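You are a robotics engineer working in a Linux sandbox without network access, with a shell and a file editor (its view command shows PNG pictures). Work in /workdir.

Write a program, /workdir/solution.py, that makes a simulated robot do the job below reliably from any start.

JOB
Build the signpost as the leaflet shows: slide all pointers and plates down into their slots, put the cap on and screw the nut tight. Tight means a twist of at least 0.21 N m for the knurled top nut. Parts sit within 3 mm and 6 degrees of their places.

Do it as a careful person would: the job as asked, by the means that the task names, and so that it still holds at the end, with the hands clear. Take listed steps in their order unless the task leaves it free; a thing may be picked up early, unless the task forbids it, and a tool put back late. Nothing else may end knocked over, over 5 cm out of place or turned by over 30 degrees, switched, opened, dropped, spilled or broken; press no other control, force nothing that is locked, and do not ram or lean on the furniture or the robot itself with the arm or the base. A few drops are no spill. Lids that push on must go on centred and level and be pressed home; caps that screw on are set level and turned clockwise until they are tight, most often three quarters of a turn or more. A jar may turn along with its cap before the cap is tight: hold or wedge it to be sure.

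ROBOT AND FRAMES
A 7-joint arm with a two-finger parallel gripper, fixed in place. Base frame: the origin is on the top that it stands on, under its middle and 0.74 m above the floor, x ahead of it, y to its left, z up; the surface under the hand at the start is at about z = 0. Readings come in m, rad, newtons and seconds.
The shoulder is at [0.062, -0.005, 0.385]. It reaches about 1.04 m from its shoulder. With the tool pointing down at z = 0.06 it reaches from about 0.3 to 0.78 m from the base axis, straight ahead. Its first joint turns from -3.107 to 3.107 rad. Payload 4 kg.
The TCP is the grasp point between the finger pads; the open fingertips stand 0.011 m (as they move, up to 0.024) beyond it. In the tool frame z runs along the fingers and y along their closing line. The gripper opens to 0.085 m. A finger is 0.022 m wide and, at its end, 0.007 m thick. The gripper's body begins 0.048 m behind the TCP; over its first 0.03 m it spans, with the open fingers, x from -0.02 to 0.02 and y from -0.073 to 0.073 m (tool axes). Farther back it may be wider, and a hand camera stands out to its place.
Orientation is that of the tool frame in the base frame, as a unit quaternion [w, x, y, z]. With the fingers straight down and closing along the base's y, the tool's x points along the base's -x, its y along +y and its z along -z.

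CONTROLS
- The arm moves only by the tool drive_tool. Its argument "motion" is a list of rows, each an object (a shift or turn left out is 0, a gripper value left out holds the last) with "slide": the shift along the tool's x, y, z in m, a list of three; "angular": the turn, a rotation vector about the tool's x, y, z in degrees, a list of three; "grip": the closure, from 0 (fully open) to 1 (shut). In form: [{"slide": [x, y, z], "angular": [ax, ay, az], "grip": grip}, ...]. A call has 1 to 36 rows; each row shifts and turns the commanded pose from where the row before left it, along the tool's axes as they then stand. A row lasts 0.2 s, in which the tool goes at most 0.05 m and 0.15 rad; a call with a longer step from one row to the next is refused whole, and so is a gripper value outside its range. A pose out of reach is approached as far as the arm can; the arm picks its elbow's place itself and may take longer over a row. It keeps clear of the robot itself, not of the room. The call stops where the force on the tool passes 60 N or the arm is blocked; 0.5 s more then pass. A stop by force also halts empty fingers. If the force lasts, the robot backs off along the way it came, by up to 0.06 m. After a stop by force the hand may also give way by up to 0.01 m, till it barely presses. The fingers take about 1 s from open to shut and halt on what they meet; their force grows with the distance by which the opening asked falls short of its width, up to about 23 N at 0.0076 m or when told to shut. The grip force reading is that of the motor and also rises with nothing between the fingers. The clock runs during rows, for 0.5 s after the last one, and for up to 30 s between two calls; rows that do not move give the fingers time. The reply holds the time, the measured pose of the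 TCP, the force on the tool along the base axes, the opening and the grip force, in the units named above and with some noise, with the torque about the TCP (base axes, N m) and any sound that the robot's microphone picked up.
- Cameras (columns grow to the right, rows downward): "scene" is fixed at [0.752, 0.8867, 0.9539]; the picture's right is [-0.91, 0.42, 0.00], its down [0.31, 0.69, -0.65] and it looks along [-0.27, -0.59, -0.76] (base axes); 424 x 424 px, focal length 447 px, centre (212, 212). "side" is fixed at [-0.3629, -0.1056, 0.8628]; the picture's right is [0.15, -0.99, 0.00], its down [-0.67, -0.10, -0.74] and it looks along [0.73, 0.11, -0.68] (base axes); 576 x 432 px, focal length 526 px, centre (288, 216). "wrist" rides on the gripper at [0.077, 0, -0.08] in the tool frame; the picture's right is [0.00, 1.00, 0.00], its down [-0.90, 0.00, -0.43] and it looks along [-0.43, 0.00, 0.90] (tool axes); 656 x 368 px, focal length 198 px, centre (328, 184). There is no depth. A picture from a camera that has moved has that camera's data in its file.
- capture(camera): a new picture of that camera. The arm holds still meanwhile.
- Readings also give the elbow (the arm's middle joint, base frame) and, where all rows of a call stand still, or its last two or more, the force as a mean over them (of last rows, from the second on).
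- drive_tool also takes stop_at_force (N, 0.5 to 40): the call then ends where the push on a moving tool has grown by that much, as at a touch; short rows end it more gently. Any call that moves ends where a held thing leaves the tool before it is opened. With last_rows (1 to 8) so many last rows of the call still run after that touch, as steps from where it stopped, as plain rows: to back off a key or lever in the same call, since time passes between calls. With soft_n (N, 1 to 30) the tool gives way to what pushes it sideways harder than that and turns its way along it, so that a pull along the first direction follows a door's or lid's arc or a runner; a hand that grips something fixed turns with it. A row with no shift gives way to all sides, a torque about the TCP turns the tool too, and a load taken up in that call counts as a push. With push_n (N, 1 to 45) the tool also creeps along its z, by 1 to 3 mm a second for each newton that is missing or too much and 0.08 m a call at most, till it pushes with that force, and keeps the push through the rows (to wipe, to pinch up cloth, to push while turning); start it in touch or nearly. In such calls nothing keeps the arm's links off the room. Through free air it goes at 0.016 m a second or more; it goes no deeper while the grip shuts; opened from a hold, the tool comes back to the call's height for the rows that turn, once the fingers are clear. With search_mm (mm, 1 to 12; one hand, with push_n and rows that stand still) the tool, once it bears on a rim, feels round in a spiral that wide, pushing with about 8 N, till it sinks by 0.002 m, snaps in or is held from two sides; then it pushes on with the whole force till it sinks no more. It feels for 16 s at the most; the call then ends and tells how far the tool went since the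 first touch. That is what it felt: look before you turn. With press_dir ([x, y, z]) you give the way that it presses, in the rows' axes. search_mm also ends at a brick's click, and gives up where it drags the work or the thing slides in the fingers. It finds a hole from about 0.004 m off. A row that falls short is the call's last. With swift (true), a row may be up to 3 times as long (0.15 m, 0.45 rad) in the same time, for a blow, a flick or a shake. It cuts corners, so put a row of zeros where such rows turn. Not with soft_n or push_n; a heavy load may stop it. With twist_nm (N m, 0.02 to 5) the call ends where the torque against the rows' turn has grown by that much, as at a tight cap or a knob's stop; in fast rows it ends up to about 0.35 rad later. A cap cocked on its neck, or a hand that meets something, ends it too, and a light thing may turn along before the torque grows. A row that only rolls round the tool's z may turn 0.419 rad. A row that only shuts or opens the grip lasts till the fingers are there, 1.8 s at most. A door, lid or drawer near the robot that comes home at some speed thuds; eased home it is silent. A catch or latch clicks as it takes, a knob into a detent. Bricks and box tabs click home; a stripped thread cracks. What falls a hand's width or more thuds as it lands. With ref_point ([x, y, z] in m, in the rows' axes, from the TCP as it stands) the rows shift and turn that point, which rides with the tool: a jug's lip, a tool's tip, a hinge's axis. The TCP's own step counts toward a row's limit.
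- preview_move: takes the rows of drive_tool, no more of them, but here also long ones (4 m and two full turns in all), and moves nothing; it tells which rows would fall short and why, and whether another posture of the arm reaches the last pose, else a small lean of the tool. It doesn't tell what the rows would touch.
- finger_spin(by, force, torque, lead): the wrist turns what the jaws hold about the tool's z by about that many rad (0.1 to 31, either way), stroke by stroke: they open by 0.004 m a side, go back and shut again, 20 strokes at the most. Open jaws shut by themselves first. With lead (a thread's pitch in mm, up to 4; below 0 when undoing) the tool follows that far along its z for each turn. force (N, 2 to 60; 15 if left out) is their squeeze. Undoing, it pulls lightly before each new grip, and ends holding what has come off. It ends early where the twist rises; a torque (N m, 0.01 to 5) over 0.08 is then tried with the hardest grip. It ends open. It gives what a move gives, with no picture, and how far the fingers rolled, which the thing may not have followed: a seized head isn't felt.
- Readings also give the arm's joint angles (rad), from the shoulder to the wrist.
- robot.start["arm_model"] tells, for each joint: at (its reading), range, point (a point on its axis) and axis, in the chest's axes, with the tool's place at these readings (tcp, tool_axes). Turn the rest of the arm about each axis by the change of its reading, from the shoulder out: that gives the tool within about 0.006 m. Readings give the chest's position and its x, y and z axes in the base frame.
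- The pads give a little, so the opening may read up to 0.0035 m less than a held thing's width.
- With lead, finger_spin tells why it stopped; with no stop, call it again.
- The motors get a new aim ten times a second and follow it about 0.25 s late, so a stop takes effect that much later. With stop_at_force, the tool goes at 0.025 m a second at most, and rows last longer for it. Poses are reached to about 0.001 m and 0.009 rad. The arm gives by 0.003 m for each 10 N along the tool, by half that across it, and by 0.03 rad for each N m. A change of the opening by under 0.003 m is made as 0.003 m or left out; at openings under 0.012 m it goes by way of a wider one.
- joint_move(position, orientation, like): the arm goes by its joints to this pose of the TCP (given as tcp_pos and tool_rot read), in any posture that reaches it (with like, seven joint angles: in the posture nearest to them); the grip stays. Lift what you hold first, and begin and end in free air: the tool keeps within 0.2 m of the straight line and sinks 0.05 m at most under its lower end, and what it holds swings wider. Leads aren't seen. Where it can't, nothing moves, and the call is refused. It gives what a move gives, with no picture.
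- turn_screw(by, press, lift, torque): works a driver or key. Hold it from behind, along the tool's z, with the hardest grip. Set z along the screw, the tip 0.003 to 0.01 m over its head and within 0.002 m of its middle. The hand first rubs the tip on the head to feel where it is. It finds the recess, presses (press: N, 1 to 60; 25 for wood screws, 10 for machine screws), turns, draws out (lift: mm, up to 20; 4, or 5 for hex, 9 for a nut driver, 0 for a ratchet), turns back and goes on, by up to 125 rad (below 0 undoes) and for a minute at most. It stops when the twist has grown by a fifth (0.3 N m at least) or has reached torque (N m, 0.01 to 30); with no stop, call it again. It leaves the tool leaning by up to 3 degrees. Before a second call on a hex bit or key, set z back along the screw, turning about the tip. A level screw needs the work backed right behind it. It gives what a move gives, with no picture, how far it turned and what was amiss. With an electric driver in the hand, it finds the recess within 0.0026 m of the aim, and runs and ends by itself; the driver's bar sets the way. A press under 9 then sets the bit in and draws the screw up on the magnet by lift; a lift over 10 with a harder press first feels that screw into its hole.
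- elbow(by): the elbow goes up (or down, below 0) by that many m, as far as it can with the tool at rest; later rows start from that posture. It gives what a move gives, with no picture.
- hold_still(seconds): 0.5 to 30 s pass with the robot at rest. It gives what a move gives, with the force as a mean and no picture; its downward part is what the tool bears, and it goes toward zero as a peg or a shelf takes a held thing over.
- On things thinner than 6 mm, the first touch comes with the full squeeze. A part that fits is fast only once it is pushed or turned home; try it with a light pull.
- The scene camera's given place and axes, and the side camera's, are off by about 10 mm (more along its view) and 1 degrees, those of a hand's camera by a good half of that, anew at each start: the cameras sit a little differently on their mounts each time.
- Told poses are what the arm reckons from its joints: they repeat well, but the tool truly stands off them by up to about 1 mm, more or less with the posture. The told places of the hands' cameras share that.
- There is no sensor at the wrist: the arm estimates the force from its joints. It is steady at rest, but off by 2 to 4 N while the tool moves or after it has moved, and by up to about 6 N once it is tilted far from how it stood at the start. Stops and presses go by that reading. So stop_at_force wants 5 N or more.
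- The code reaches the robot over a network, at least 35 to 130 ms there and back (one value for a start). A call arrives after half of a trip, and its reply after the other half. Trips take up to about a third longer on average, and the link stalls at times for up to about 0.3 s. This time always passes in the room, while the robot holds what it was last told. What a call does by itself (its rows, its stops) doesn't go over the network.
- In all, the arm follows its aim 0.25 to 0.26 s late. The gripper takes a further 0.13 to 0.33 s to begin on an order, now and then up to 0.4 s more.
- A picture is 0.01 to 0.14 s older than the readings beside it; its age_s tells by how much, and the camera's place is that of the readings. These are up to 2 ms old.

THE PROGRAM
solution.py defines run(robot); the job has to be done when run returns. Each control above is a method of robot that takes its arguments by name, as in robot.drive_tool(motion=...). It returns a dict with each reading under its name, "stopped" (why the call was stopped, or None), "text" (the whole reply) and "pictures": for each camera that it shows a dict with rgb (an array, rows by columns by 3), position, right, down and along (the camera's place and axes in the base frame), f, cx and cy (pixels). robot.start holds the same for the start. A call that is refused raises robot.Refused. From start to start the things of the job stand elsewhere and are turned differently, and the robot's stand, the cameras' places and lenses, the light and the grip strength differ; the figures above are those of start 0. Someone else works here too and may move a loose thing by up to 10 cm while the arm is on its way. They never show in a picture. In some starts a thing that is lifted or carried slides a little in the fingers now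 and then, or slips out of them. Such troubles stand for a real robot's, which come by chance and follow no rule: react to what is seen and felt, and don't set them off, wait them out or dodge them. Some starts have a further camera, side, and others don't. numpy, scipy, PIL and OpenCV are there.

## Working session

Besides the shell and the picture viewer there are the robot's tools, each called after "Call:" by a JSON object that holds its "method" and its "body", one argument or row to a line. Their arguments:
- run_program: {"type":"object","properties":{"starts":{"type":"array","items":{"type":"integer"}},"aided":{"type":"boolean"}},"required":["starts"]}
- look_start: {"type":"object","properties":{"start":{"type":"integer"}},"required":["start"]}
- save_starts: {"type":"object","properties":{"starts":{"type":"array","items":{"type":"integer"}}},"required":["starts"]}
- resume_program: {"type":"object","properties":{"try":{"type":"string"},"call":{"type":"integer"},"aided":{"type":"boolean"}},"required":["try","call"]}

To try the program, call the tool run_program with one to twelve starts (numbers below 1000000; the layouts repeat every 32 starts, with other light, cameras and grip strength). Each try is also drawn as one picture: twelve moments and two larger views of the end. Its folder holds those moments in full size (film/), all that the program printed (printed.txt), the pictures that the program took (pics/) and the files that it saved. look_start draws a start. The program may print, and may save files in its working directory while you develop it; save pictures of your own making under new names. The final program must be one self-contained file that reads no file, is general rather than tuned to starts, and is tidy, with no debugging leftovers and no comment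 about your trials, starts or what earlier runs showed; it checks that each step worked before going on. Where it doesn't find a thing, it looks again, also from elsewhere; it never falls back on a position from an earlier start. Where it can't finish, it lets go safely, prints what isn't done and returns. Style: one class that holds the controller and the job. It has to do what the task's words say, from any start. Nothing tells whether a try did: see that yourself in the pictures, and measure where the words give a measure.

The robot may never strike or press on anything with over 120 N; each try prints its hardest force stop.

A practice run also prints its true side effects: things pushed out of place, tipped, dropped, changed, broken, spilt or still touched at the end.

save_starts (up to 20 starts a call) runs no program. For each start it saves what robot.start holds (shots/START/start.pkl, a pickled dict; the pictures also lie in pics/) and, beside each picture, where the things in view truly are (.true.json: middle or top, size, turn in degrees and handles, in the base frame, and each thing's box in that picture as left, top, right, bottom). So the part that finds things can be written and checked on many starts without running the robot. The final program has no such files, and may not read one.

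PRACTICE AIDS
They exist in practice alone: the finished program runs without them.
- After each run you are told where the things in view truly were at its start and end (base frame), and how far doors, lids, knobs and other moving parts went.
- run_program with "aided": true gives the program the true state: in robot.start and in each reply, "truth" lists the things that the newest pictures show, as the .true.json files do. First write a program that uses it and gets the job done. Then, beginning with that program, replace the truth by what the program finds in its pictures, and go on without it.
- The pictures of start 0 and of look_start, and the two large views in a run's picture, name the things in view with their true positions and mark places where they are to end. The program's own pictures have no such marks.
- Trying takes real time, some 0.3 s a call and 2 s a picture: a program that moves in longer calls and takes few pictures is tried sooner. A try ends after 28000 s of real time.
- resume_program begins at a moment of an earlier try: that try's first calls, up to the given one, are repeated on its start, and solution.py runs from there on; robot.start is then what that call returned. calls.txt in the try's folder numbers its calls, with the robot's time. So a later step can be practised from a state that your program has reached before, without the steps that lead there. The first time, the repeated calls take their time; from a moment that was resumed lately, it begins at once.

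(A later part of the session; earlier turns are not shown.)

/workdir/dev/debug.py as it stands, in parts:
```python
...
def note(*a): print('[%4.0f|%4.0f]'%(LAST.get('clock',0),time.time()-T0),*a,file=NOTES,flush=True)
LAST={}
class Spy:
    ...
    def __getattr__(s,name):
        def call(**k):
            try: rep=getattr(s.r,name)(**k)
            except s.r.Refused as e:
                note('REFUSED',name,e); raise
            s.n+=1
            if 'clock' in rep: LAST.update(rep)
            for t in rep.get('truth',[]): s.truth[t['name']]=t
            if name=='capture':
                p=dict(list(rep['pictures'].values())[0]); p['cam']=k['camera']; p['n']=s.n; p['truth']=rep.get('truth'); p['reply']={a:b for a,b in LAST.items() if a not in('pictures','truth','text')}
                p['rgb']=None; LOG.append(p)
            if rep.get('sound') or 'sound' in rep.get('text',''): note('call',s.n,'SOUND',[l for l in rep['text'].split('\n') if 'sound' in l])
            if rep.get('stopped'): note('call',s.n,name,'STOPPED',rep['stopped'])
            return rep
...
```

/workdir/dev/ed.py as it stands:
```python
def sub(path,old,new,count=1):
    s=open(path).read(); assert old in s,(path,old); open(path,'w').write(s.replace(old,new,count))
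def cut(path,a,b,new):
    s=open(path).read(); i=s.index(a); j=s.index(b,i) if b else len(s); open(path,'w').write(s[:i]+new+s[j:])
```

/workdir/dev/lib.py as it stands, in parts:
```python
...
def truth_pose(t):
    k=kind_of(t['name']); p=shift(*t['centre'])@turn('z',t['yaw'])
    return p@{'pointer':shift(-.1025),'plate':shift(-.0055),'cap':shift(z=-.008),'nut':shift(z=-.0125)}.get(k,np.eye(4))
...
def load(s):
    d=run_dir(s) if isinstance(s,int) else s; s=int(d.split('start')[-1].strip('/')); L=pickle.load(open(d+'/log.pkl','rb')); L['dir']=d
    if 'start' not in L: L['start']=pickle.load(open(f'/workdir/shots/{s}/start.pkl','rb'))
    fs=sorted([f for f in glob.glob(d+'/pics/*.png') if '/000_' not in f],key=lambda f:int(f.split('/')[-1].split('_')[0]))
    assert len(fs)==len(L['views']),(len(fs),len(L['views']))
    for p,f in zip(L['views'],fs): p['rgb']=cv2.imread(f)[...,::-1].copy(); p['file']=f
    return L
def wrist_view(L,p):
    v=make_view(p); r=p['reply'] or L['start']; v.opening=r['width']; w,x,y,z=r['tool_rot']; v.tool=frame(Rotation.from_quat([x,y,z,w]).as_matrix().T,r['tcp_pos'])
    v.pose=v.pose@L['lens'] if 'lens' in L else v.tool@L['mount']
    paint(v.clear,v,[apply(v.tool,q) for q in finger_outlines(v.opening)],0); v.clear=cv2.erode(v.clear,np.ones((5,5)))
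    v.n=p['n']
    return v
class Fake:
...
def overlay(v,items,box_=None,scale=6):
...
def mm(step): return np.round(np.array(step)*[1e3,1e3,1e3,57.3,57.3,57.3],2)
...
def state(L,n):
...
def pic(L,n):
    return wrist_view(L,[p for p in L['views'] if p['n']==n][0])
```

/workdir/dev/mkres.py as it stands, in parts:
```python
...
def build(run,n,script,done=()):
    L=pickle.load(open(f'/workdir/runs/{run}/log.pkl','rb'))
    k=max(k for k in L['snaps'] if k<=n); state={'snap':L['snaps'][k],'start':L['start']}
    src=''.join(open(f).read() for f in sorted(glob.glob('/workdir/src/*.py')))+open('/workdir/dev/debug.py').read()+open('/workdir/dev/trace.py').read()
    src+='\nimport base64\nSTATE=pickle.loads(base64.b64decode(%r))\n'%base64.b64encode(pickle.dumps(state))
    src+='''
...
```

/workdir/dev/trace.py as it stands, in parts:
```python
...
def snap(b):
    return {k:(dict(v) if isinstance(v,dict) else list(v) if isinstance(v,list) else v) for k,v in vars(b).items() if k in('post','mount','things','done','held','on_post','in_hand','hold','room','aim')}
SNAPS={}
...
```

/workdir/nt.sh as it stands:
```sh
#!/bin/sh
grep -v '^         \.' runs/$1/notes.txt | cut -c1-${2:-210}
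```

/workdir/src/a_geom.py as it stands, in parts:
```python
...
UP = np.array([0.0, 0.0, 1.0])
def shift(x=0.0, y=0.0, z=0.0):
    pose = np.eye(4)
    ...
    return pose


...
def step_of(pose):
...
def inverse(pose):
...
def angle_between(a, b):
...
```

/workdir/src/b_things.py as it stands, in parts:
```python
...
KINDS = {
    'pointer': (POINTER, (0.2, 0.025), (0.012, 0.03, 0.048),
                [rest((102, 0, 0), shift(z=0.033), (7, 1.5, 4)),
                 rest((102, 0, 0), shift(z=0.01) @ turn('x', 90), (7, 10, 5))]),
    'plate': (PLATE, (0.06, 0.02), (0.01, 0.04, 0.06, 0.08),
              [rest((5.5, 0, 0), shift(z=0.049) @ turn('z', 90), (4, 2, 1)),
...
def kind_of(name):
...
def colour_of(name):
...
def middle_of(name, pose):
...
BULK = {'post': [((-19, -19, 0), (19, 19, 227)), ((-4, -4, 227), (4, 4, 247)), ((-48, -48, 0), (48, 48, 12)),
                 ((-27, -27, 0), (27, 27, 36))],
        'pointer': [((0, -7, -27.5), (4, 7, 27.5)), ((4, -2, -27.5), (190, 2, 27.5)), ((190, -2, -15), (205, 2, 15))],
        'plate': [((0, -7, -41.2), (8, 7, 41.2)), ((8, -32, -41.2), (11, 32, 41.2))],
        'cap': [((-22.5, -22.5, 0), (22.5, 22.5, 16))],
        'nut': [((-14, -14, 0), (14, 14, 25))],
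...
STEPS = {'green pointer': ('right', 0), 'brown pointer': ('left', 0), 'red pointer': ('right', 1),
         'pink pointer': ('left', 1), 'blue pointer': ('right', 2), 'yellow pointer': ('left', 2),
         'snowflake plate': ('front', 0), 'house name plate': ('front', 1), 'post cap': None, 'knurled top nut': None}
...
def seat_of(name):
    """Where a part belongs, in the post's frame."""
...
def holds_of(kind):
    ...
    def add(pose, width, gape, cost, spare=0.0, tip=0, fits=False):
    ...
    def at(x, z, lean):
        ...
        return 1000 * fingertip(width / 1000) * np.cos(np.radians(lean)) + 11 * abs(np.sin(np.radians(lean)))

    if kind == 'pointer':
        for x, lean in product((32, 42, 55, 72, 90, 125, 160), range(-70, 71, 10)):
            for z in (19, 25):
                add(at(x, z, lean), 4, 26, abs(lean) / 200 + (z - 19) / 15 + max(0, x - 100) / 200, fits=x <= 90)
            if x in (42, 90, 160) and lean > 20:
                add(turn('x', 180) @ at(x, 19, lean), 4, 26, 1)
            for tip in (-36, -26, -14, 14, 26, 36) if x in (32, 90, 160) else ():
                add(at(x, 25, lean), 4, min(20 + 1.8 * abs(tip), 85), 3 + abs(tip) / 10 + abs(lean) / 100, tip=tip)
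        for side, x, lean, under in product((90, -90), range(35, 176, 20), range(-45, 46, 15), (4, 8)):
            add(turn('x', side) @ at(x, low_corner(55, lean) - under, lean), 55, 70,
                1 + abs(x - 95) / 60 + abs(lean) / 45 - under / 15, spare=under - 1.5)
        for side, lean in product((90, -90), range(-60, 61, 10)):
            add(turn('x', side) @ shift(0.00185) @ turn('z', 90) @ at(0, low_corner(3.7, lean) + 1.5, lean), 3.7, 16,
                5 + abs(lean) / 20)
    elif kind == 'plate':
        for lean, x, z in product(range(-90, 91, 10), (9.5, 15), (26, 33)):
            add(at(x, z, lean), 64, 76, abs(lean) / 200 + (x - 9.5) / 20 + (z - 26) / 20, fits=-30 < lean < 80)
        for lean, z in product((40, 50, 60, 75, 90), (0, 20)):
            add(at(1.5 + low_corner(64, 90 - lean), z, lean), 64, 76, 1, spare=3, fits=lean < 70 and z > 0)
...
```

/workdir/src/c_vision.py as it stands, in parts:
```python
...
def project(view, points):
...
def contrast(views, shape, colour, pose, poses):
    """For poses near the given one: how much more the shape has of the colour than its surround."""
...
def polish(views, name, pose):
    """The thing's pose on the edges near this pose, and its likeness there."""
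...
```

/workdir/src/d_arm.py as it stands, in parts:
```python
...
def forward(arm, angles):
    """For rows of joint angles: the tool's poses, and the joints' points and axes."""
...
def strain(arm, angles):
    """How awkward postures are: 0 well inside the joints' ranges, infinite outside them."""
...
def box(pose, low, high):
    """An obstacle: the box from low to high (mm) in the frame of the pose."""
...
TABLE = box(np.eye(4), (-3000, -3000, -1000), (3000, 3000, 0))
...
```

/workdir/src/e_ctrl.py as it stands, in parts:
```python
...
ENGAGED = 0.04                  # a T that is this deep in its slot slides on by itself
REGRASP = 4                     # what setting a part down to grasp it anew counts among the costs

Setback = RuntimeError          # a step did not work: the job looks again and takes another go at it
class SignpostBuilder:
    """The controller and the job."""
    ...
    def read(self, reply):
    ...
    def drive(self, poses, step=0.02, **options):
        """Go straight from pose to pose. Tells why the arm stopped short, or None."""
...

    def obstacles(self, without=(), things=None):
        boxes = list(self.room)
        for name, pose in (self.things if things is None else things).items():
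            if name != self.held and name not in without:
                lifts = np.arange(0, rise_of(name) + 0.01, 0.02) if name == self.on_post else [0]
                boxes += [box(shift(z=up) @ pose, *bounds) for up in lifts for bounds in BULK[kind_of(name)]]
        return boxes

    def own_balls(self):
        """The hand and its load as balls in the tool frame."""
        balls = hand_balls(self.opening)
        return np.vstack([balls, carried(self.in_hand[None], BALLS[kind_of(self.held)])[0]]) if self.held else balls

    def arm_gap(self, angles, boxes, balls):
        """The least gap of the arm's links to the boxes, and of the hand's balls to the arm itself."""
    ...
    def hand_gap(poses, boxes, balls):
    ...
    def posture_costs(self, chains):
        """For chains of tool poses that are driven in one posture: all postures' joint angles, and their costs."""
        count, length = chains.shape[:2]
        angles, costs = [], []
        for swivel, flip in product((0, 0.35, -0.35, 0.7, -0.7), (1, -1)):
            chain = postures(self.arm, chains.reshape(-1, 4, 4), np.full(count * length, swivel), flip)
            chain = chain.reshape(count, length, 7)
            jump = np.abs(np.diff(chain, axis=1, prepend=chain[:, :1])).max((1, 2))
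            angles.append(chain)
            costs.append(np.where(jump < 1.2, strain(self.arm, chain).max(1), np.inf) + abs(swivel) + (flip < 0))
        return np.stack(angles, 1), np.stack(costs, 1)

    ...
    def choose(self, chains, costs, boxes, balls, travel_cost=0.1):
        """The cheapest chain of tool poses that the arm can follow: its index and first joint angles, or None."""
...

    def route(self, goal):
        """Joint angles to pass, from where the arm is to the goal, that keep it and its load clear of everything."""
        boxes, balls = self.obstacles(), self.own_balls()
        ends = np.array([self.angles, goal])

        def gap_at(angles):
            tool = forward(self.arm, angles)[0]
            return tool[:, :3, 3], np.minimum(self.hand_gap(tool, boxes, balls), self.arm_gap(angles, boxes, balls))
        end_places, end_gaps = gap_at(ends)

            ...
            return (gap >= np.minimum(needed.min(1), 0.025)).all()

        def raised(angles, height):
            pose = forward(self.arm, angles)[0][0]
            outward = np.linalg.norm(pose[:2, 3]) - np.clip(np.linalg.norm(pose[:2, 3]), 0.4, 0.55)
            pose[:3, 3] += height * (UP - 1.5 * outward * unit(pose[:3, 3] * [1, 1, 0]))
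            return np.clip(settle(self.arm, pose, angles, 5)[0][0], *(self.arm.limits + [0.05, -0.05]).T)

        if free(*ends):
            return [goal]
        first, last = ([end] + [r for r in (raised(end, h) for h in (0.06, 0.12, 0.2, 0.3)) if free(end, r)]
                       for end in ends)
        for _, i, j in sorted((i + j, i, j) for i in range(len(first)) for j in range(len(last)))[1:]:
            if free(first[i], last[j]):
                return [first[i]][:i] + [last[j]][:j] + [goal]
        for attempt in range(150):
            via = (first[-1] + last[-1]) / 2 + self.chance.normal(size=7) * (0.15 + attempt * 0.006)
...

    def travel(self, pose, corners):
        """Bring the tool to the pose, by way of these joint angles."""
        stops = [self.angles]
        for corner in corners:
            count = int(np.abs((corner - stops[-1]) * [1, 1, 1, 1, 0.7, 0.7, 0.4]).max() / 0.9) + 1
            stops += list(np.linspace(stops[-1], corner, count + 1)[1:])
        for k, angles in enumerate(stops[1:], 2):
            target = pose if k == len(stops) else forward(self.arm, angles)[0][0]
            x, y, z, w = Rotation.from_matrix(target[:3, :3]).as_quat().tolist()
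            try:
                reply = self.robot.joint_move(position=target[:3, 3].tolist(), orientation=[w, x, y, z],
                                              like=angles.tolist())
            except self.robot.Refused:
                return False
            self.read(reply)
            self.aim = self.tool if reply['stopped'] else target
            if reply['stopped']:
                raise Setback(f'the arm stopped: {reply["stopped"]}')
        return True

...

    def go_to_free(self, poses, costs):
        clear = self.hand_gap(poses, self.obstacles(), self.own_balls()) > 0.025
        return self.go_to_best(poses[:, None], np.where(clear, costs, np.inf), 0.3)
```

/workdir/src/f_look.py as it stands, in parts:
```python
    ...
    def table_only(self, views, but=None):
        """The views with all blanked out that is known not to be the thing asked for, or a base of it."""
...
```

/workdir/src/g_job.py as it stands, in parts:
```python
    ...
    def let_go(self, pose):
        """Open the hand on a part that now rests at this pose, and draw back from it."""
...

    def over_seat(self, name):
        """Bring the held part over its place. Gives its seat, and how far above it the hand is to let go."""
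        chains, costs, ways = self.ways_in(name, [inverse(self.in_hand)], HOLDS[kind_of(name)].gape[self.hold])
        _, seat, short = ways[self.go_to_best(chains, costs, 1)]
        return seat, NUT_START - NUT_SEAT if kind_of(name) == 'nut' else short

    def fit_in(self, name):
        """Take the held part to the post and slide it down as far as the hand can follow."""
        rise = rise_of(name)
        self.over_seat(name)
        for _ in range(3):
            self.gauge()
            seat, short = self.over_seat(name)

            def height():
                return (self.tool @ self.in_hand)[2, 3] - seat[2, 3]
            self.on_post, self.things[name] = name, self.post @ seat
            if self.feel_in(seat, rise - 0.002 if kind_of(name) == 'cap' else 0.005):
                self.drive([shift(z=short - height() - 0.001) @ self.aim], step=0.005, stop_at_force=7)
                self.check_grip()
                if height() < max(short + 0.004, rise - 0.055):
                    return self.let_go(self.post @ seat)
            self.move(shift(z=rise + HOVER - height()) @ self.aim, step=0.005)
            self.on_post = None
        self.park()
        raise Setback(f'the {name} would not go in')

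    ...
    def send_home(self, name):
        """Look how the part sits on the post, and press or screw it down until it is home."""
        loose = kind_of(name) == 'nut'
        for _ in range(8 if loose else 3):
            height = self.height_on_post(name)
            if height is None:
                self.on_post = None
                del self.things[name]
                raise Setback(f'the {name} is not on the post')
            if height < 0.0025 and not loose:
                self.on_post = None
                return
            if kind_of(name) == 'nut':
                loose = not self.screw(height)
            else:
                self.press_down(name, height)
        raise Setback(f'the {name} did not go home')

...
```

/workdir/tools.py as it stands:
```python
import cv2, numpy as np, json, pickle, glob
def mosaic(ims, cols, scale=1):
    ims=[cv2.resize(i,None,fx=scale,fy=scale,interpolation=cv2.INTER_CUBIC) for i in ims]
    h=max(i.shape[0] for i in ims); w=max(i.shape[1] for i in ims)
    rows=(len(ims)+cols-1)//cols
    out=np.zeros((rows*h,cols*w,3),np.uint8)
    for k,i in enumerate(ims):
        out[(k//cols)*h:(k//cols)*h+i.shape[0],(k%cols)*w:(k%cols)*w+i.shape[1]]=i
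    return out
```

```bash
cd /workdir && ls runs/022_start2; sed -n 80,90p runs/022_start2/calls.txt | cut -c1-260; ./nt.sh 022_start2 200 | sed -n 1,22p; grep -n -i refus runs/022_start23/calls.txt | head -3
```

```text
calls.txt
film
film.png
log.pkl
notes.txt
pics
printed.txt
solution.py
80 179.8 s drive_tool
81 184.3 s drive_tool
82 185.5 s drive_tool
83 187.2 s drive_tool
84 189.3 s joint_move
85 193.2 s joint_move
86 195.2 s joint_move
87 196.4 s drive_tool
88 198.5 s joint_move
89 200.6 s joint_move
90 200.7 s capture
[  26|  36] 12 post [0.2601 0.4   ] 90.4 lens [ 1.6  1.1  3.9  0.3 -0.2 -0.1]
[  35| 167] 17 survey
[  84| 205] 28 post [0.26 0.4 ] 90.0 lens [ 2.2  1.1  4.8  0.4 -0.5  0.3]
[  84| 224] 28 in the way of green pointer : blue pointer
[ 100| 241] 34 locate blue pointer d[ 0  0 -1] yaw1 tilt1/0 0.76 0.178
[ 120| 273] 45  gauge (x32 z19 l-0) w 0.0039 [-1.2 -0.   2.6 -0.  -1.1 -0. ] d[-1  1 -2] yaw-0 tilt1/1 m 0.85
[ 128| 281] 50  let go
[ 128| 281] 50  parked
[ 147| 320] 55 locate green pointer d[ 0  1 -1] yaw1 tilt1/0 0.74 0.179
[ 172| 346] 68  gauge (x42 z19 l-0) w 0.0039 [-0.5  0.1  0.6 -0.  -0.1  0. ] d[ 0  1 -2] yaw-0 tilt0/0 m 0.66
[ 180| 357] 80   steps 8 sight [ 0.  -0.1] [0.3 0.1] [0.3 0.1]
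[ 187| 364] 83  let go
[ 195| 371] call 86 joint_move STOPPED the arm was blocked (hand on something outside); the commanded pose is now the measured one
[ 195| 371] 86 SETBACK the arm stopped: the arm was blocked (hand on something outside); the commanded pose is now the measured one @ attempt build send_home height_on_post look_closely look_at go_to_
[ 196| 373] call 87 drive_tool STOPPED stopped in row 2: the force on the tool changed by as much as was asked; the commanded pose now lies on the row's line, as far along as the tool got
[ 201| 378] 90 height green pointer -2 d[0 0 2] yaw-0 tilt0/1
[ 215| 398] 96 locate brown pointer d[ 0 -1 -1] yaw-0 tilt0/0 0.72 0.223
[ 255| 440] 113  gauge (x42 z19 l10) w 0.0039 [-2.4 -0.1  1.6  0.   0.6  0. ] d[-1 -1 -3] yaw-0 tilt0/0 m 0.64
[ 264| 451] 125   steps 8 sight [0.  0.3] [-0.1  0.1] [-0.1 -0. ]
[ 271| 460] 128  let go
[ 277| 466] 131 height brown pointer -2 d[0 0 2] yaw-0 tilt0/1
[ 291| 484] 136 locate red pointer d[-1  0  1] yaw-0 tilt2/0 0.67 0.253
```

```bash
cd /workdir && ls runs/022_start2/film runs/022_start2/pics | head -40; head -c 1500 runs/022_start2/printed.txt; python - <<'E'
exec(open('dev/lib.py').read())
L=load('/workdir/runs/022_start2')
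for n in range(82,92):
    s=L['snaps'].get(n)
    if s: print(n,(s['aim'][:3,3]*1000).round(),s['aim'][:3,2].round(2),s['aim'][:3,0].round(2))
print([ (p['n'],np.round(p['reply']['joint angles'],2)) for p in L['views'] if 70<p['n']<97])
E
```

```text
runs/022_start2/film:
00_0s.png
01_24s.png
02_68s.png
03_100s.png
04_128s.png
05_169s.png
06_201s.png
07_255s.png
08_317s.png
09_392s.png
10_462s.png
11_578s.png

runs/022_start2/pics:
000_scene.json
000_scene.png
000_side.json
000_side.png
000_wrist.json
000_wrist.png
001_scene.json
001_scene.png
002_wrist.json
002_wrist.png
004_wrist.json
004_wrist.png
007_wrist.json
007_wrist.png
010_wrist.json
010_wrist.png
013_wrist.json
013_wrist.png
015_wrist.json
015_wrist.png
018_wrist.json
018_wrist.png
021_wrist.json
021_wrist.png
025_wrist.json
Not done: pink pointer, blue pointer, yellow pointer, snowflake plate, house name plate, post cap, knurled top nut
82 [260. 454. 170.] [ 0. -0. -1.] [ 0. -1.  0.]
83 [260. 454. 170.] [ 0. -0. -1.] [ 0. -1.  0.]
84 [260. 454. 220.] [ 0. -0. -1.] [ 0. -1.  0.]
85 [260. 453. 340.] [ 0.  0. -1.] [-0.01 -1.   -0.  ]
86 [278. 399. 221.] [-0.7  -0.07 -0.71] [-0.71 -0.03  0.71]
87 [273. 408. 246.] [-0.92  0.12 -0.38] [-0.23  0.59  0.77]
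88 [273. 406. 248.] [-0.92  0.12 -0.37] [-0.23  0.61  0.76]
89 [277. 417. 442.] [-0.91  0.15 -0.39] [-0.23  0.61  0.76]
91 [383. 411. 123.] [-0.81  0.43 -0.41] [0.19 0.84 0.51]
[(72, array([ 0.57,  0.81, -1.09,  1.5 ,  0.74,  1.28,  2.96])), (74, array([ 0.58,  0.82, -1.08,  1.5 ,  0.74,  1.28,  2.96])), (90, array([ 0.44,  1.37, -0.02,  0.98, -0.82,  1.66,  1.54])), (93, array([ 0.62,  0.83, -0.04,  1.66, -0.07,  1.25,  1.1 ])), (96, array([ 1.52,  0.48, -0.  ,  2.29,  0.69,  0.6 ,  2.03]))]
```

```bash
cd /workdir && cat dev/map.py dev/plan1.py; python - <<'E'
exec(open('dev/lib.py').read())
L=load('/workdir/runs/022_start19')
for n in range(96,107):
    s=L['snaps'].get(n)
    if s: print(n,(s['aim'][:3,3]*1000).round(),s['aim'][:3,2].round(2),s['aim'][:3,0].round(2), s['hold'])
P=L['snaps'][100]['things']['green pointer']; print(P.round(3))
print([ (p['n'],np.round(p['reply']['joint angles'],2)) for p in L['views'] if 90<p['n']<115])
print(mm(step_of(inverse(P)@L['snaps'][103]['aim'])))
E
sed -n 96,106p runs/022_start19/calls.txt
```

```text
__name__='x'
exec(open('/workdir/dev/plan1.py').read())
def draw(b,size=520):
    im=np.full((size*2//3+30,size,3),235,np.uint8); k=size/1.36; inv=inverse(b.post)
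    px=lambda p:(apply(inv,p)[...,:2]*[k,-k]+[size/2,size/3+15]).round().astype(np.int32)
    cols={'green':(0,160,0),'brown':(20,60,110),'red':(0,0,220),'pink':(180,100,255),'blue':(220,80,0),'yellow':(0,200,230),'orange':(0,130,255),'white':(255,255,255),'black':(0,0,0),'walnut':(120,150,180)}
    def put(shape,P,c):
        for q in shape.corners: cv2.fillConvexPoly(im,cv2.convexHull(px(apply(P,q))),c)
    put(BENCH_TOP,b.post,(190,210,225)); put(ROBOT,np.eye(4),(90,90,90)); put(POST,b.post,(120,120,120))
    for n in sorted(b.things,key=lambda n:n in STEPS):
        put(KINDS[kind_of(n)][0],b.things[n],cols[colour_of(n)])
        if kind_of(n)=='pointer': cv2.circle(im,tuple(px(b.things[n][:3,3]).tolist()),3,cols[colour_of(n)],-1)
    for r in (.78,.9,1.0): cv2.circle(im,tuple(px(np.zeros(3)).tolist()),int(r*k),(150,150,150),1)
    return im
exec(open('/workdir/dev/lib.py').read())
def world(s):
    L=load(s)
    if L['post'] is None: return None,None
    b=SignpostBuilder(Fake(L['start'])); P=b.post=L['post']; b.mount=frame([[0,1,0],[-.903,0,-.4297],[-.4297,0,.903]],[.077,0,-.08])
    b.room=[TABLE,box(P,(-2000,430,0),(2000,1000,2000))]+[box(P,*bd) for bd in BULK['post']]
    for n,t in L['truth'].items():
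        if n in STEPS:
            Q=truth_pose(t)
            if t['tilt']>45 or t['tilt']>3:
                vs=[wrist_view(L,p) for p in L['views'] if p['cam']=='wrist']; rng=np.random.default_rng(0)
                sc,R=place_at(vs,n,shift(*t['centre'][:2])@turn('z',t['yaw']),rng)
                Q=R@turn('x',180*(R[2,2]<-.7)) if np.linalg.norm(middle_of(n,R)-t['centre'])<.008 else Q@turn('x',90*(t['tilt']>45))
            b.things[n]=Q
    b.things['leaflet']=truth_pose(L['truth']['leaflet'])@shift(z=-.1325)
    b.things['plate stand']=truth_pose(L['truth']['plate stand'])@shift(z=-.013)
    R={tuple(np.round(t['centre'],1)):t for p in L['views'] for t in p['truth'] or [] if t['name']=='pointer stand'}
    for n,t in zip(('first rack','second rack'),R.values()): b.things[n]=truth_pose(t)@shift(z=-.014)
    return L,b
def hs(kind,h):
    H=HOLDS[kind]; g=H.grip[h]; z=-g[:3,2]
    return '(x%.0f l%.0f%s%s%s)'%(g[0,3]*1000,np.degrees(np.arctan2(z[0],np.hypot(z[1],z[2]))),'' if H.fits[h] else '*',' edge' if kind=='pointer' and H.width[h]>.01 else ' T' if H.width[h]<.0039 else '',' tip' if H.tipped[h,2,2]<1 else '')
def sim_pick(b,n,extra):
    ch,c=b.pick_costs(n,b.things[n],b.obstacles([n])); k=b.choose(ch,c+extra,b.obstacles(),hand_balls(.05))
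    if k is None: raise Setback('NOHOLD '+n)
    b.held,b.hold,b.in_hand=n,k[0],inverse(HOLDS[kind_of(n)].grip[k[0]]); b.angles=k[1]; b.tool=ch[k[0],2]; b.opening=HOLDS[kind_of(n)].width[k[0]]
    return hs(kind_of(n),k[0])
def sim_park(b):
    ch,c,ps=b.parking_costs(b.held,b.hold_costs(b.held)[0]); k=b.choose(ch,c,b.obstacles(),b.own_balls(),.3)
    if k is None: raise Setback('NOPARK '+b.held)
    b.things[b.held]=ps[k[0]]; b.held=None; b.angles=k[1]
    return 'park%.0f'%c[k[0]]
if __name__=='__main__':
  for s in eval(sys.argv[1]):
    L,b=world(s)
    if b is None: continue
    out=[]; t0=time.time()
    for n in STEPS:
        o=n[:3]+':'
        try:
            for _ in range(5):
                x=b.in_the_way(n)
                if not x: break
                o+='[clear '+x[:5]+sim_pick(b,x,SETTING_DOWN[kind_of(x)].min(0))+sim_park(b)+']'
            for _ in range(4):
                hc,w=b.hold_costs(n)
                o+=sim_pick(b,n,hc)
                if w[b.hold]<REGRASP+1: break
                o+=sim_park(b)
            else: raise Setback('NOGOOD')
            ch,c,ways=b.ways_in(n,[inverse(b.in_hand)],HOLDS[kind_of(n)].gape[b.hold]); k=b.choose(ch,c,b.obstacles(),b.own_balls())
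            if k is None: raise Setback('NOWAYIN')
            o+='%.0f'%(ways[k[0]][2]*1000)
        except (Setback,StopIteration) as e: o+=' !!'+repr(e)
        b.held=None; b.things[n]=b.post@seat_of(n); b.done.append(n); out+=[o]*('park' in o or '!!' in o)
    print(s,'%.0fs'%(time.time()-t0),' '.join(out),flush=True)
97 [840. 376.  97.] [ 0.26  0.77 -0.58] [0.88 0.06 0.48] 538
98 [840. 376.  97.] [ 0.26  0.77 -0.58] [0.88 0.06 0.48] 538
100 [831. 416.  69.] [ 0.62  0.65 -0.45] [ 0.08 -0.62 -0.78] 538
101 [831. 416.  69.] [ 0.62  0.64 -0.45] [ 0.08 -0.62 -0.78] 538
102 [862. 449.  47.] [ 0.62  0.64 -0.45] [ 0.08 -0.62 -0.78] 538
103 [862. 449.  47.] [ 0.62  0.64 -0.45] [ 0.08 -0.62 -0.78] 22
104 [862. 449.  47.] [ 0.62  0.64 -0.45] [ 0.08 -0.62 -0.78] 22
105 [831. 416.  69.] [ 0.62  0.64 -0.45] [ 0.08 -0.62 -0.78] 22
106 [831. 416.  99.] [ 0.62  0.64 -0.45] [ 0.08 -0.62 -0.78] 22
[[ 0.494 -0.87   0.004  0.866]
 [ 0.87   0.494  0.001  0.409]
 [-0.003  0.003  1.     0.027]
 [ 0.     0.     0.     1.   ]]
[(92, array([ 0.65,  1.26,  0.01,  0.85,  0.73,  0.45, -0.12])), (96, array([ 0.19,  1.55, -0.02,  0.4 , -1.06,  0.94,  0.67])), (99, array([ 0.35,  1.42, -0.02,  1.02, -2.24,  0.52, -0.08])), (110, array([ 0.65,  1.26,  0.01,  0.85,  0.73,  0.44, -0.12])), (114, array([ 0.19,  1.54, -0.02,  0.43, -1.06,  0.92,  0.69]))]
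[ 32.    23.01  19.69 -15.67 117.59 -27.15]
96 260.7 s capture
97 263.4 s drive_tool
98 268.3 s joint_move
99 268.3 s capture
100 269.6 s drive_tool
101 272.9 s drive_tool
102 274.6 s drive_tool
103 276.3 s drive_tool
104 278.2 s drive_tool
105 279.9 s drive_tool
106 291.4 s joint_move
```

View /workdir/runs/022_start19/film/00_0s.png

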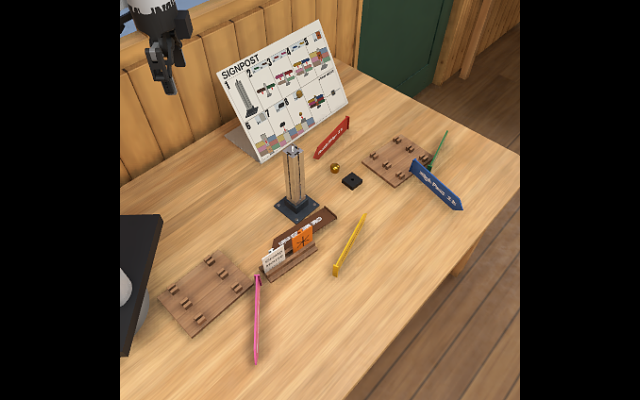

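```bash
cd /workdir && cp -r src src_022 && python - <<'E'
exec(open('dev/ed.py').read())
f='src/e_ctrl.py'
cut(f,"    def obstacles(self","    def own_balls",'''    def obstacles(self, without=(), things=None):
        boxes = list(self.room)
        for name, pose in (self.things if things is None else things).items():
            if name != self.held and name not in without:
                fall = pose[2, 3] - seat_of(name)[2, 3] if name == self.on_post else 0      # it may yet slide down
                boxes += [box(shift(z=-down) @ pose, *bounds) for bounds in BULK[kind_of(name)]
                          for down in np.linspace(0, fall, int(abs(fall) / 0.02 + 1.9))]
        return boxes

''')
cut(f,"        def gap_at(angles):","        def raised(",'''        def gaps_at(angles):
            tool = forward(self.arm, angles)[0]
            return tool[:, :3, 3], np.c_[self.hand_gap(tool, boxes, balls), self.arm_gap(angles, boxes, balls)]
        end_places, end_gaps = gaps_at(ends)

        def free(a, b):
            count = int(np.abs((b - a) * [3, 3, 2, 2, 1.2, 1.2, 0.6]).sum() / 0.08) + 2
            places, found = gaps_at(np.linspace(a, b, count))
            away = np.linalg.norm(places[:, None] - end_places, axis=2, keepdims=True)
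            needed = np.maximum(end_gaps, [0, -0.008]) - 0.003 + 0.1 * away
            return (found >= np.minimum(needed.min(1), 0.025)).all()

''')
cut(f,"    def travel(self","    def go_to_free",'''    def swing(self, pose, angles):
        """Take the arm by its joints to the pose, in this posture. Tells whether the robot took the order."""
        x, y, z, w = Rotation.from_matrix(pose[:3, :3]).as_quat().tolist()
        try:
            reply = self.robot.joint_move(position=pose[:3, 3].tolist(), orientation=[w, x, y, z], like=angles.tolist())
        except self.robot.Refused:
            return False
        self.read(reply)
        self.aim = self.tool if reply['stopped'] else pose
        if reply['stopped']:
            raise Setback(f'the arm stopped: {reply["stopped"]}')
        return True

    def travel(self, pose, corners):
        """Bring the tool to the pose, by way of these joint angles. Tells whether it got there."""
        for corner in corners:
            count = int(np.abs((corner - self.angles) * [1, 1, 1, 1, 0.7, 0.7, 0.4]).max() / 0.9) + 1
            for angles in np.linspace(self.angles, corner, count + 1)[1:-1]:
                if abs(angles[5]) > STRAIGHT_WRIST:
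                    self.swing(forward(self.arm, angles)[0][0], angles)
            if not self.swing(pose if corner is corners[-1] else forward(self.arm, corner)[0][0], corner):
                return False
        return True

    def get_clear(self):
        """Draw the hand up or back until it is in free air."""
        for _ in range(6):
            ways = np.array([self.aim, shift(z=0.025) @ self.aim, self.aim @ shift(z=-0.025)])
            gap = self.hand_gap(ways, self.obstacles(), self.own_balls())
            if gap[0] > 0.001:
                return
            self.drive([ways[1 + gap[1:].argmax()]], step=0.01, stop_at_force=10)

    def go_to_best(self, chains, costs, travel_cost=0.1):
        """Travel to the start of the cheapest of these chains that the arm can get to and follow. Gives its index."""
        costs = np.array(costs, float)
        self.get_clear()
        for _ in range(8):
            choice = self.choose(chains, costs, self.obstacles(), self.own_balls(), travel_cost)
            if choice is None:
                break
            index, goal = choice
            for detour in (False, True):
                corners = self.route(goal, detour)
                if corners is None:
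                    break
                if self.travel(chains[index, 0], corners):
                    return index
            costs[index] = np.inf
        raise Setback('no clear way for the arm')

''')
sub(f,'''    def route(self, goal):
        """Joint angles to pass, from where the arm is to the goal, that keep it and its load clear of everything."""''',
'''    def route(self, goal, detour):
        """Joint angles to pass, from where the arm is to the goal, that keep it and its load clear of everything.
        detour rules out the plain ways.""" ''' .rstrip())
cut(f,"        if free(*ends):","    def swing(",'''        if not detour and free(*ends):
            return [goal]
        first, last = ([end] + [r for r in (raised(end, h) for h in (0.06, 0.12, 0.2, 0.3))
                                if abs(r[5]) > STRAIGHT_WRIST and free(end, r)] for end in ends)
        for _, i, j in sorted((i + j, i, j) for i in range(len(first)) for j in range(len(last)))[1:]:
            if not detour and free(first[i], last[j]):
                return [first[i]][:i] + [last[j]][:j] + [goal]
        for attempt in range(150):
            via = (first[-1] + last[-1]) / 2 + self.chance.normal(size=7) * (0.15 + attempt * 0.006)
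            if (np.isfinite(strain(self.arm, via)) and abs(via[5]) > STRAIGHT_WRIST
                    and free(first[-1], via) and free(via, last[-1])):
                return first[1:][-1:] + [via] + last[1:][-1:] + [goal]
        return None

''')
sub(f,"REGRASP = 4 ","STRAIGHT_WRIST = 0.2            # rad; with its wrist straighter than this, a pose does not fix the arm's posture\nREGRASP = 4 ")
sub(f,"costs.append(np.where(jump < 1.2, strain(self.arm, chain).max(1), np.inf) + abs(swivel) + (flip < 0))",
 """straight = np.abs(chain[..., 5]).min(1) < STRAIGHT_WRIST
            costs.append(np.where(jump < 1.2, strain(self.arm, chain).max(1), np.inf)
                         + abs(swivel) + (flip < 0) + 2 * straight)""")
f='src/g_job.py'
sub(f,'''    def over_seat(self, name):''','''    def over_seat(self, name, travel_cost):''')
sub(f,"self.go_to_best(chains, costs, 1)]","self.go_to_best(chains, costs, travel_cost)]")
sub(f,"        self.over_seat(name)\n","        self.over_seat(name, 0.1)\n")
sub(f,"seat, short = self.over_seat(name)","seat, short = self.over_seat(name, 1)")
sub(f,"self.on_post, self.things[name] = name, self.post @ seat","self.on_post, self.things[name] = name, shift(z=rise) @ self.post @ seat")
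sub(f,"return self.let_go(self.post @ seat)","return self.let_go(shift(z=max(height(), 0)) @ self.post @ seat)")
sub(f,'''            if height < 0.0025 and not loose:
                self.on_post = None
                return
''','''            home = height < 0.0025 and not loose
            self.things[name][2, 3] = seat_of(name)[2, 3] + (0 if home else height)
            if home:
                self.on_post = None
                return
''')
sub('dev/debug.py',"note('REFUSED',name,e); raise","note('REFUSED',name,e,'from',np.round(LAST['joint angles'],2),'to',np.round(k.get('like',[0]),2),np.round(k.get('position',[0]),3)); raise")
sub('dev/debug.py',"            if 'clock' in rep: LAST.update(rep)\n","            if 'clock' in rep: LAST.update(rep)\n            if name=='joint_move' and not rep.get('stopped') and np.abs(np.array(rep['joint angles'])-k['like']).max()>.12: note('call',s.n,'POSTURE',np.round(k['like'],2),np.round(rep['joint angles'],2))\n")
sub('dev/trace.py',"'room','aim')}","'room','aim','tool','angles','opening')}")
f='src/b_things.py'
sub(f,'''            for tip in (-36, -26, -14, 14, 26, 36) if x in (32, 90, 160) else ():
                add(at(x, 25, lean), 4, min(20 + 1.8 * abs(tip), 85), 3 + abs(tip) / 10 + abs(lean) / 100, tip=tip)
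''','''            for tip in (-36, -26, -14, 14, 26, 36) if x in (32, 90, 160) else ():
                add(at(x, 25, lean), 4, min(20 + 1.8 * abs(tip), 85), 3 + abs(tip) / 10 + (lean / 30) ** 2, tip=tip)
        for lean, deep in product(np.arange(-80, -29, 10), (6, 13)):
            add(at(2, 16, lean) @ shift(z=-deep / 1000), 13.7, 34, 2.5 + deep / 20)
''')
E
export OMP_NUM_THREADS=1 OPENBLAS_NUM_THREADS=1; (python dev/plan1.py "19,3" & python dev/plan1.py "9,12"; wait)
```

```text
9 52s gre:[clear red p(x72 l10*)park1](x32 l10)75 blu:(x2 l0* T)park8(x95 l-0* edge)park5(x42 l40)0 knu:(x-6 l-29*)park0(x0 l-0)0
19 65s gre:[clear knurl(x0 l-0)park0][clear blue (x90 l-10* tip)park1](x-3 l-60* edge)park1(x42 l-0)75 bro:(x2 l-0* T)park8(x95 l-0* edge)park3(x55 l30)0 red:(x90 l20)park1(x42 l-0)25
12 46s gre:[clear red p(x42 l-0)park1](x42 l10)75 blu:(x95 l-0* edge)park3(x55 l30)0
3 63s gre:[clear knurl(x0 l0)park0](x42 l-0)75 bro:[clear pink (x42 l20*)park0](x175 l15* edge)park3(x42 l40)0 yel:(x115 l-0* edge)park4(x125 l50*)park0(x42 l-0)0
```

```bash
cd /workdir && cat > dev/show.py <<'E'
exec(open('/workdir/dev/lib.py').read())
def sheet(ims,cols,out):
    h=max(i.shape[0] for i in ims); w=max(i.shape[1] for i in ims)
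    S=np.zeros((h*((len(ims)+cols-1)//cols),w*cols,3),np.uint8)
    for k,i in enumerate(ims): S[k//cols*h:k//cols*h+i.shape[0],k%cols*w:k%cols*w+i.shape[1]]=i
    cv2.imwrite(out,S)
def show(run,ns,name=None,out='/workdir/v.png',cols=2,scale=1):
    L=load('/workdir/runs/'+run); ims=[]
    for n in ns:
        v=pic(L,n); b=state(L,n-1); items=[(KINDS[kind_of(name)][0],b.things[name])] if name in b.things else []
        im=overlay(v,items,None,scale); cv2.putText(im,str(n),(5,20),0,.7,(0,0,255),2); ims.append(im)
    sheet(ims,cols,out)
def caps(run,a,b):
    L=pickle.load(open('/workdir/runs/'+run+'/log.pkl','rb')); return [p['n'] for p in L['views'] if a<=p['n']<=b]
E
python - <<'E'
exec(open('dev/show.py').read())
ns=caps('022_start26',112,183); print(ns)
show('022_start26',ns[:4]+ns[-2:],'brown pointer')
E
```

```text
[116, 118, 120, 122, 126, 129, 131, 134, 136, 138, 140, 143, 146, 148, 150, 152, 154, 156, 159, 161, 163, 165, 167, 169, 172, 174, 177, 179, 181, 183]
```

View /workdir/v.png

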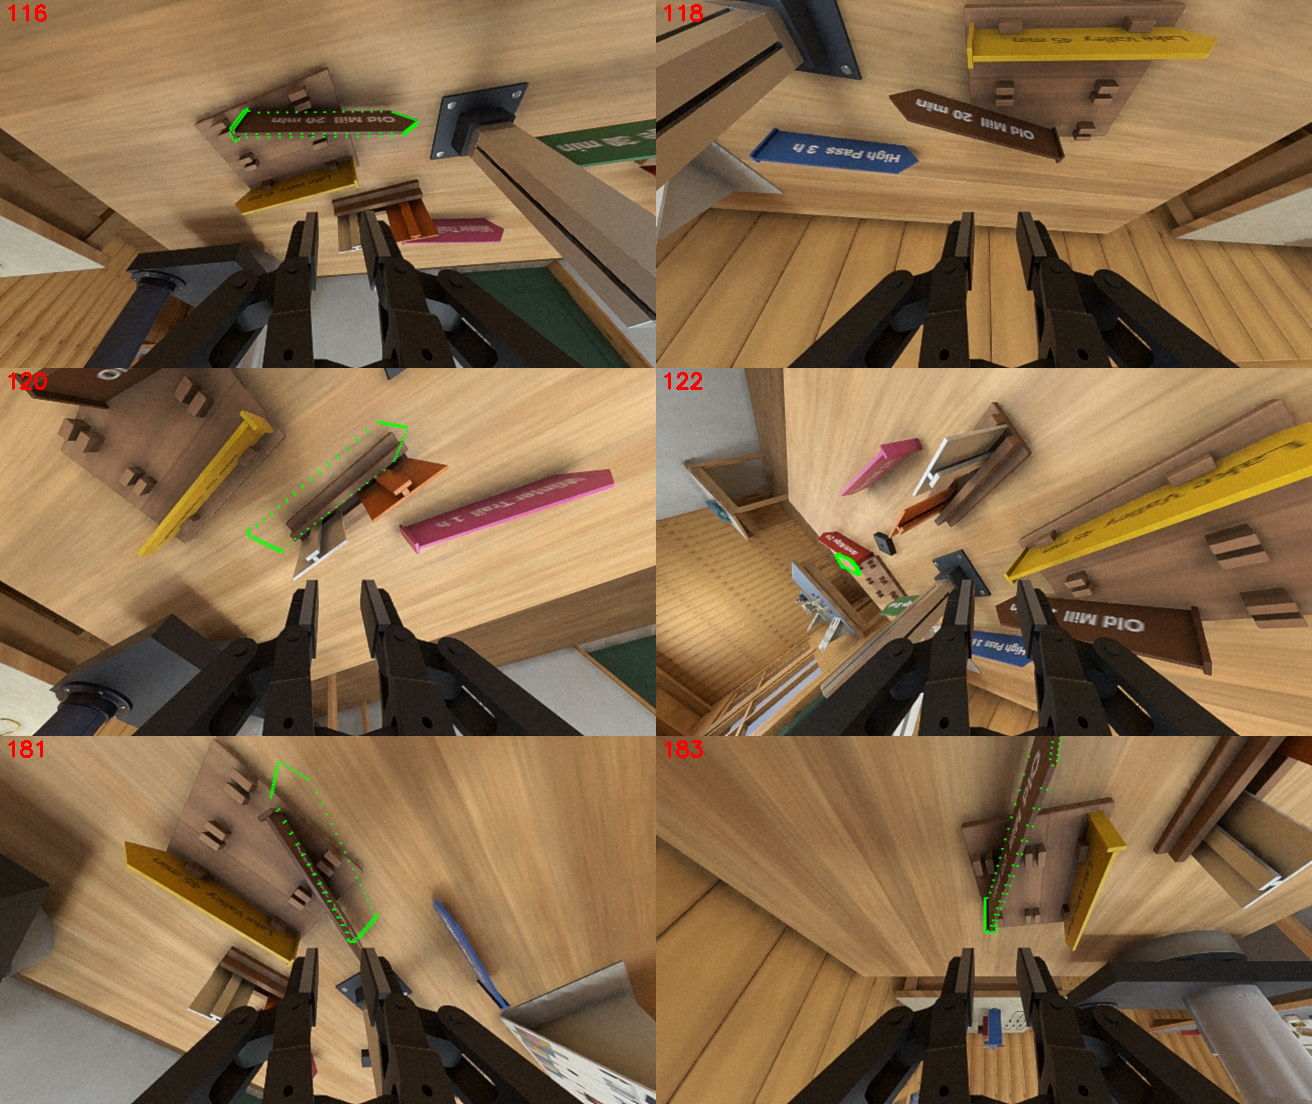

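```bash
cd /workdir && python - <<'E'
exec(open('dev/show.py').read())
ims=[]
for run,a,b,name,k in [('022_start26',436,456,'house name plate',(0,1,-2,-1)),('022_start17',439,450,'post cap',(0,1,-2,-1))]:
    ns=caps(run,a,b); print(ns); L=load('/workdir/runs/'+run)
    for n in [ns[i] for i in k]:
        v=pic(L,n); b=state(L,n-1)
        im=overlay(v,[(KINDS[kind_of(name)][0],b.things[name])] if name in b.things else [],(128,0,528,300),1); cv2.putText(im,str(n),(5,20),0,.7,(0,0,255),2); ims.append(im)
sheet(ims,4,'v.png')
E
./nt.sh 022_start6 200 | grep -v -E 'let go|steps' | cut -c1-170 | head -40
```

```text
[440, 443, 446, 448, 451, 456]
[440, 443, 446, 450]
[  47|  56] 18 post [0.4996 0.339 ] -0.4 lens [ 1.1  0.1  3.  -0.6  0.8  0.3]
[  55| 167] 23 survey | leafl 0.48 d[ 60 -54   0] yaw-156 tilt0/0 | house 0.65 d[306 352 -47] yaw143 tilt86/0
[  93| 198] 31 post [0.4997 0.339 ] 0.1 lens [ 0.4  0.1  3.1 -0.6  1.1 -0.2]
[  93| 212] 31 in the way of green pointer : yellow pointer
[ 106| 229] 36 locate yellow pointer d[-1 -1  0] yaw1 tilt91/90 0.76 -0.199
[ 151| 282] 53  gauge (x135 z0 l-0* edge) w 0.0552 [-0.9 -0.1  1.1 -0.  -0.4  0.1] d[1 0 0] yaw-78 tilt90/89 m 0.77
[ 159| 291] 58  parked
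[ 179| 321] 64 locate green pointer d[-1  0  0] yaw1 tilt0/0 0.73 0.151
[ 209| 356] 79  gauge (x42 z19 l-0) w 0.004 [-0.3 -0.2  0.1 -0.1 -0.4 -0.1] d[ 0 -1  0] yaw0 tilt0/0 m 0.87
[ 230| 380] 96 height green pointer 0.0 d[ 0 -1  2] yaw0 tilt0/1
[ 279| 434] 118 survey | brown 0.60 d[ 0 -3 -1] yaw0 tilt104/104
[ 297| 453] 127 SETBACK the brown pointer was not found @ attempt build fetch locate
[ 300| 460] 128 in the way of brown pointer : snowflake plate
[ 316| 477] 136 locate snowflake plate d[ 0 -1  1] yaw0 tilt1/0 0.87 
[ 341| 505] call 146 joint_move STOPPED the held thing left the tool; the commanded pose is now the measured one
[ 341| 505] 146 SETBACK the arm stopped: the held thing left the tool; the commanded pose is now the measured one @ attempt build make_way park go_to_best travel
[ 404| 590] 175 survey | brown 0.77 d[-1  9  7] yaw-180 tilt32/104
[ 412| 600] 179 SETBACK the brown pointer was not found @ attempt build fetch locate
[ 442| 642] 189 locate brown pointer d[ 1 -1  0] yaw0 tilt104/104 0.48 0.31
[ 473| 684] call 201 joint_move STOPPED the held thing left the tool; the commanded pose is now the measured one
[ 473| 684] 201 SETBACK the arm stopped: the held thing left the tool; the commanded pose is now the measured one @ attempt build fetch park go_to_best travel
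[ 542| 792] 230 SETBACK the brown pointer was not found @ attempt build fetch locate
[ 545| 796] end 1
```

View /workdir/v.png

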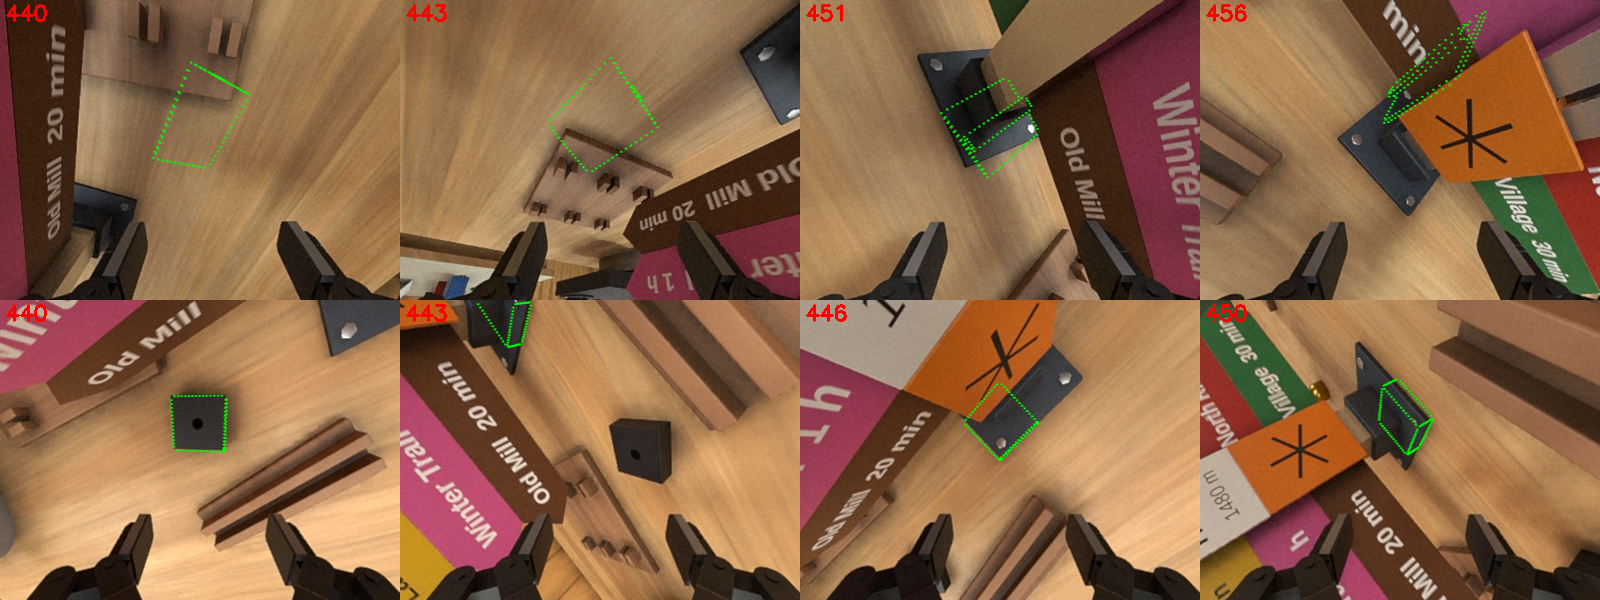

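```bash
cd /workdir && cat > dev/lset.py <<'E'
# collects the close-up pairs of runs: python dev/lset.py 'PATTERN' out.pkl
exec(open('/workdir/dev/lib.py').read())
out=[]
for d in sorted(sum((glob.glob('/workdir/runs/'+p) for p in sys.argv[1].split()),[])):
    try: L=load(d)
    except Exception as e: print(d,e); continue
    if L['post'] is None: continue
    V=[p for p in L['views'] if p['cam']=='wrist']; used=set()
    for p,q in zip(V,V[1:]):
        b=state(L,p['n']-2)
        if b.post is None or b.held or b.on_post or p['n'] in used or len(b.things)<10 or not p['truth'] or not q['truth']: continue
        vs=[wrist_view(L,x) for x in (p,q)]
        for t in p['truth']:
            n=t['name']
            if n not in STEPS or n in b.done: continue
            px=[project(v,np.array(t['centre'])) for v in vs]; dist=[np.linalg.norm(v.pose[:3,3]-t['centre']) for v in vs]
            if all(np.linalg.norm(x-[328,124])<22 for x in px) and max(dist)<.45:
                P=truth_pose(t)
                if t['tilt']>1.5:
                    c=[s['things'][n] for k,s in L['snaps'].items() if n in s['things'] and k>=q['n']]
                    c=[Q for Q in c if np.linalg.norm(middle_of(n,Q)-t['centre'])<.004 and abs(angle_between(Q[:3,2],UP)-t['tilt'])<4]
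                    if not c: continue
                    P=c[0]
                used|={p['n'],q['n']}
                out.append(dict(run=d.split('/')[-1],n=p['n'],name=n,true=P,pics=[{k:v for k,v in x.items() if k!='truth'} for x in (p,q)],mount=L['mount'],start=L['start'],snap=L['snaps'][max(k for k in L['snaps'] if k<=p['n'])]))
pickle.dump(out,open(sys.argv[2],'wb'))
import collections; print(len(out),collections.Counter(o['name'] for o in out))
E
python dev/lset.py '021_* 022_*' /tmp/lset.pkl
cat > dev/lev.py <<'E'
exec(open('/workdir/dev/lib.py').read())
def cases(path='/tmp/lset.pkl'):
    for o in pickle.load(open(path,'rb')):
        b=SignpostBuilder(Fake(o['start'])); b.__dict__.update(o['snap']); b.room[0]=TABLE
        yield o,b,[wrist_view(o,p) for p in o['pics']]
E
python - <<'E'
exec(open('dev/lev.py').read())
import collections
R=collections.defaultdict(list)
for o,b,vs in cases():
    n=o['name']; sh=KINDS[kind_of(n)][0]; ws=b.table_only(vs,n); s,P=polish(ws,n,o['true'])
    c=contrast(ws,sh,colour_of(n),P,P[None])[0]
    R[n].append('%s:%d %.2f/%.2f'%(o['run'][2]+'_'+o['run'][9:],o['n'],c,2*s-c) if s<.65 else '%.2f/%.2f'%(c,2*s-c))
for n in R: print(n,len(R[n]),' | '.join(R[n]))
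E
```

```text
Traceback (most recent call last):
  File "/workdir/dev/lset.py", line 20, in <module>
    c=[s['things'][n] for k,s in L['snaps'].items() if n in s['things'] and k>=q['n']]
                                                            ~^^^^^^^^^^
KeyError: 'things'
Traceback (most recent call last):
  File "<stdin>", line 4, in <module>
  File "<string>", line 3, in cases
FileNotFoundError: [Errno 2] No such file or directory: '/tmp/lset.pkl'
```

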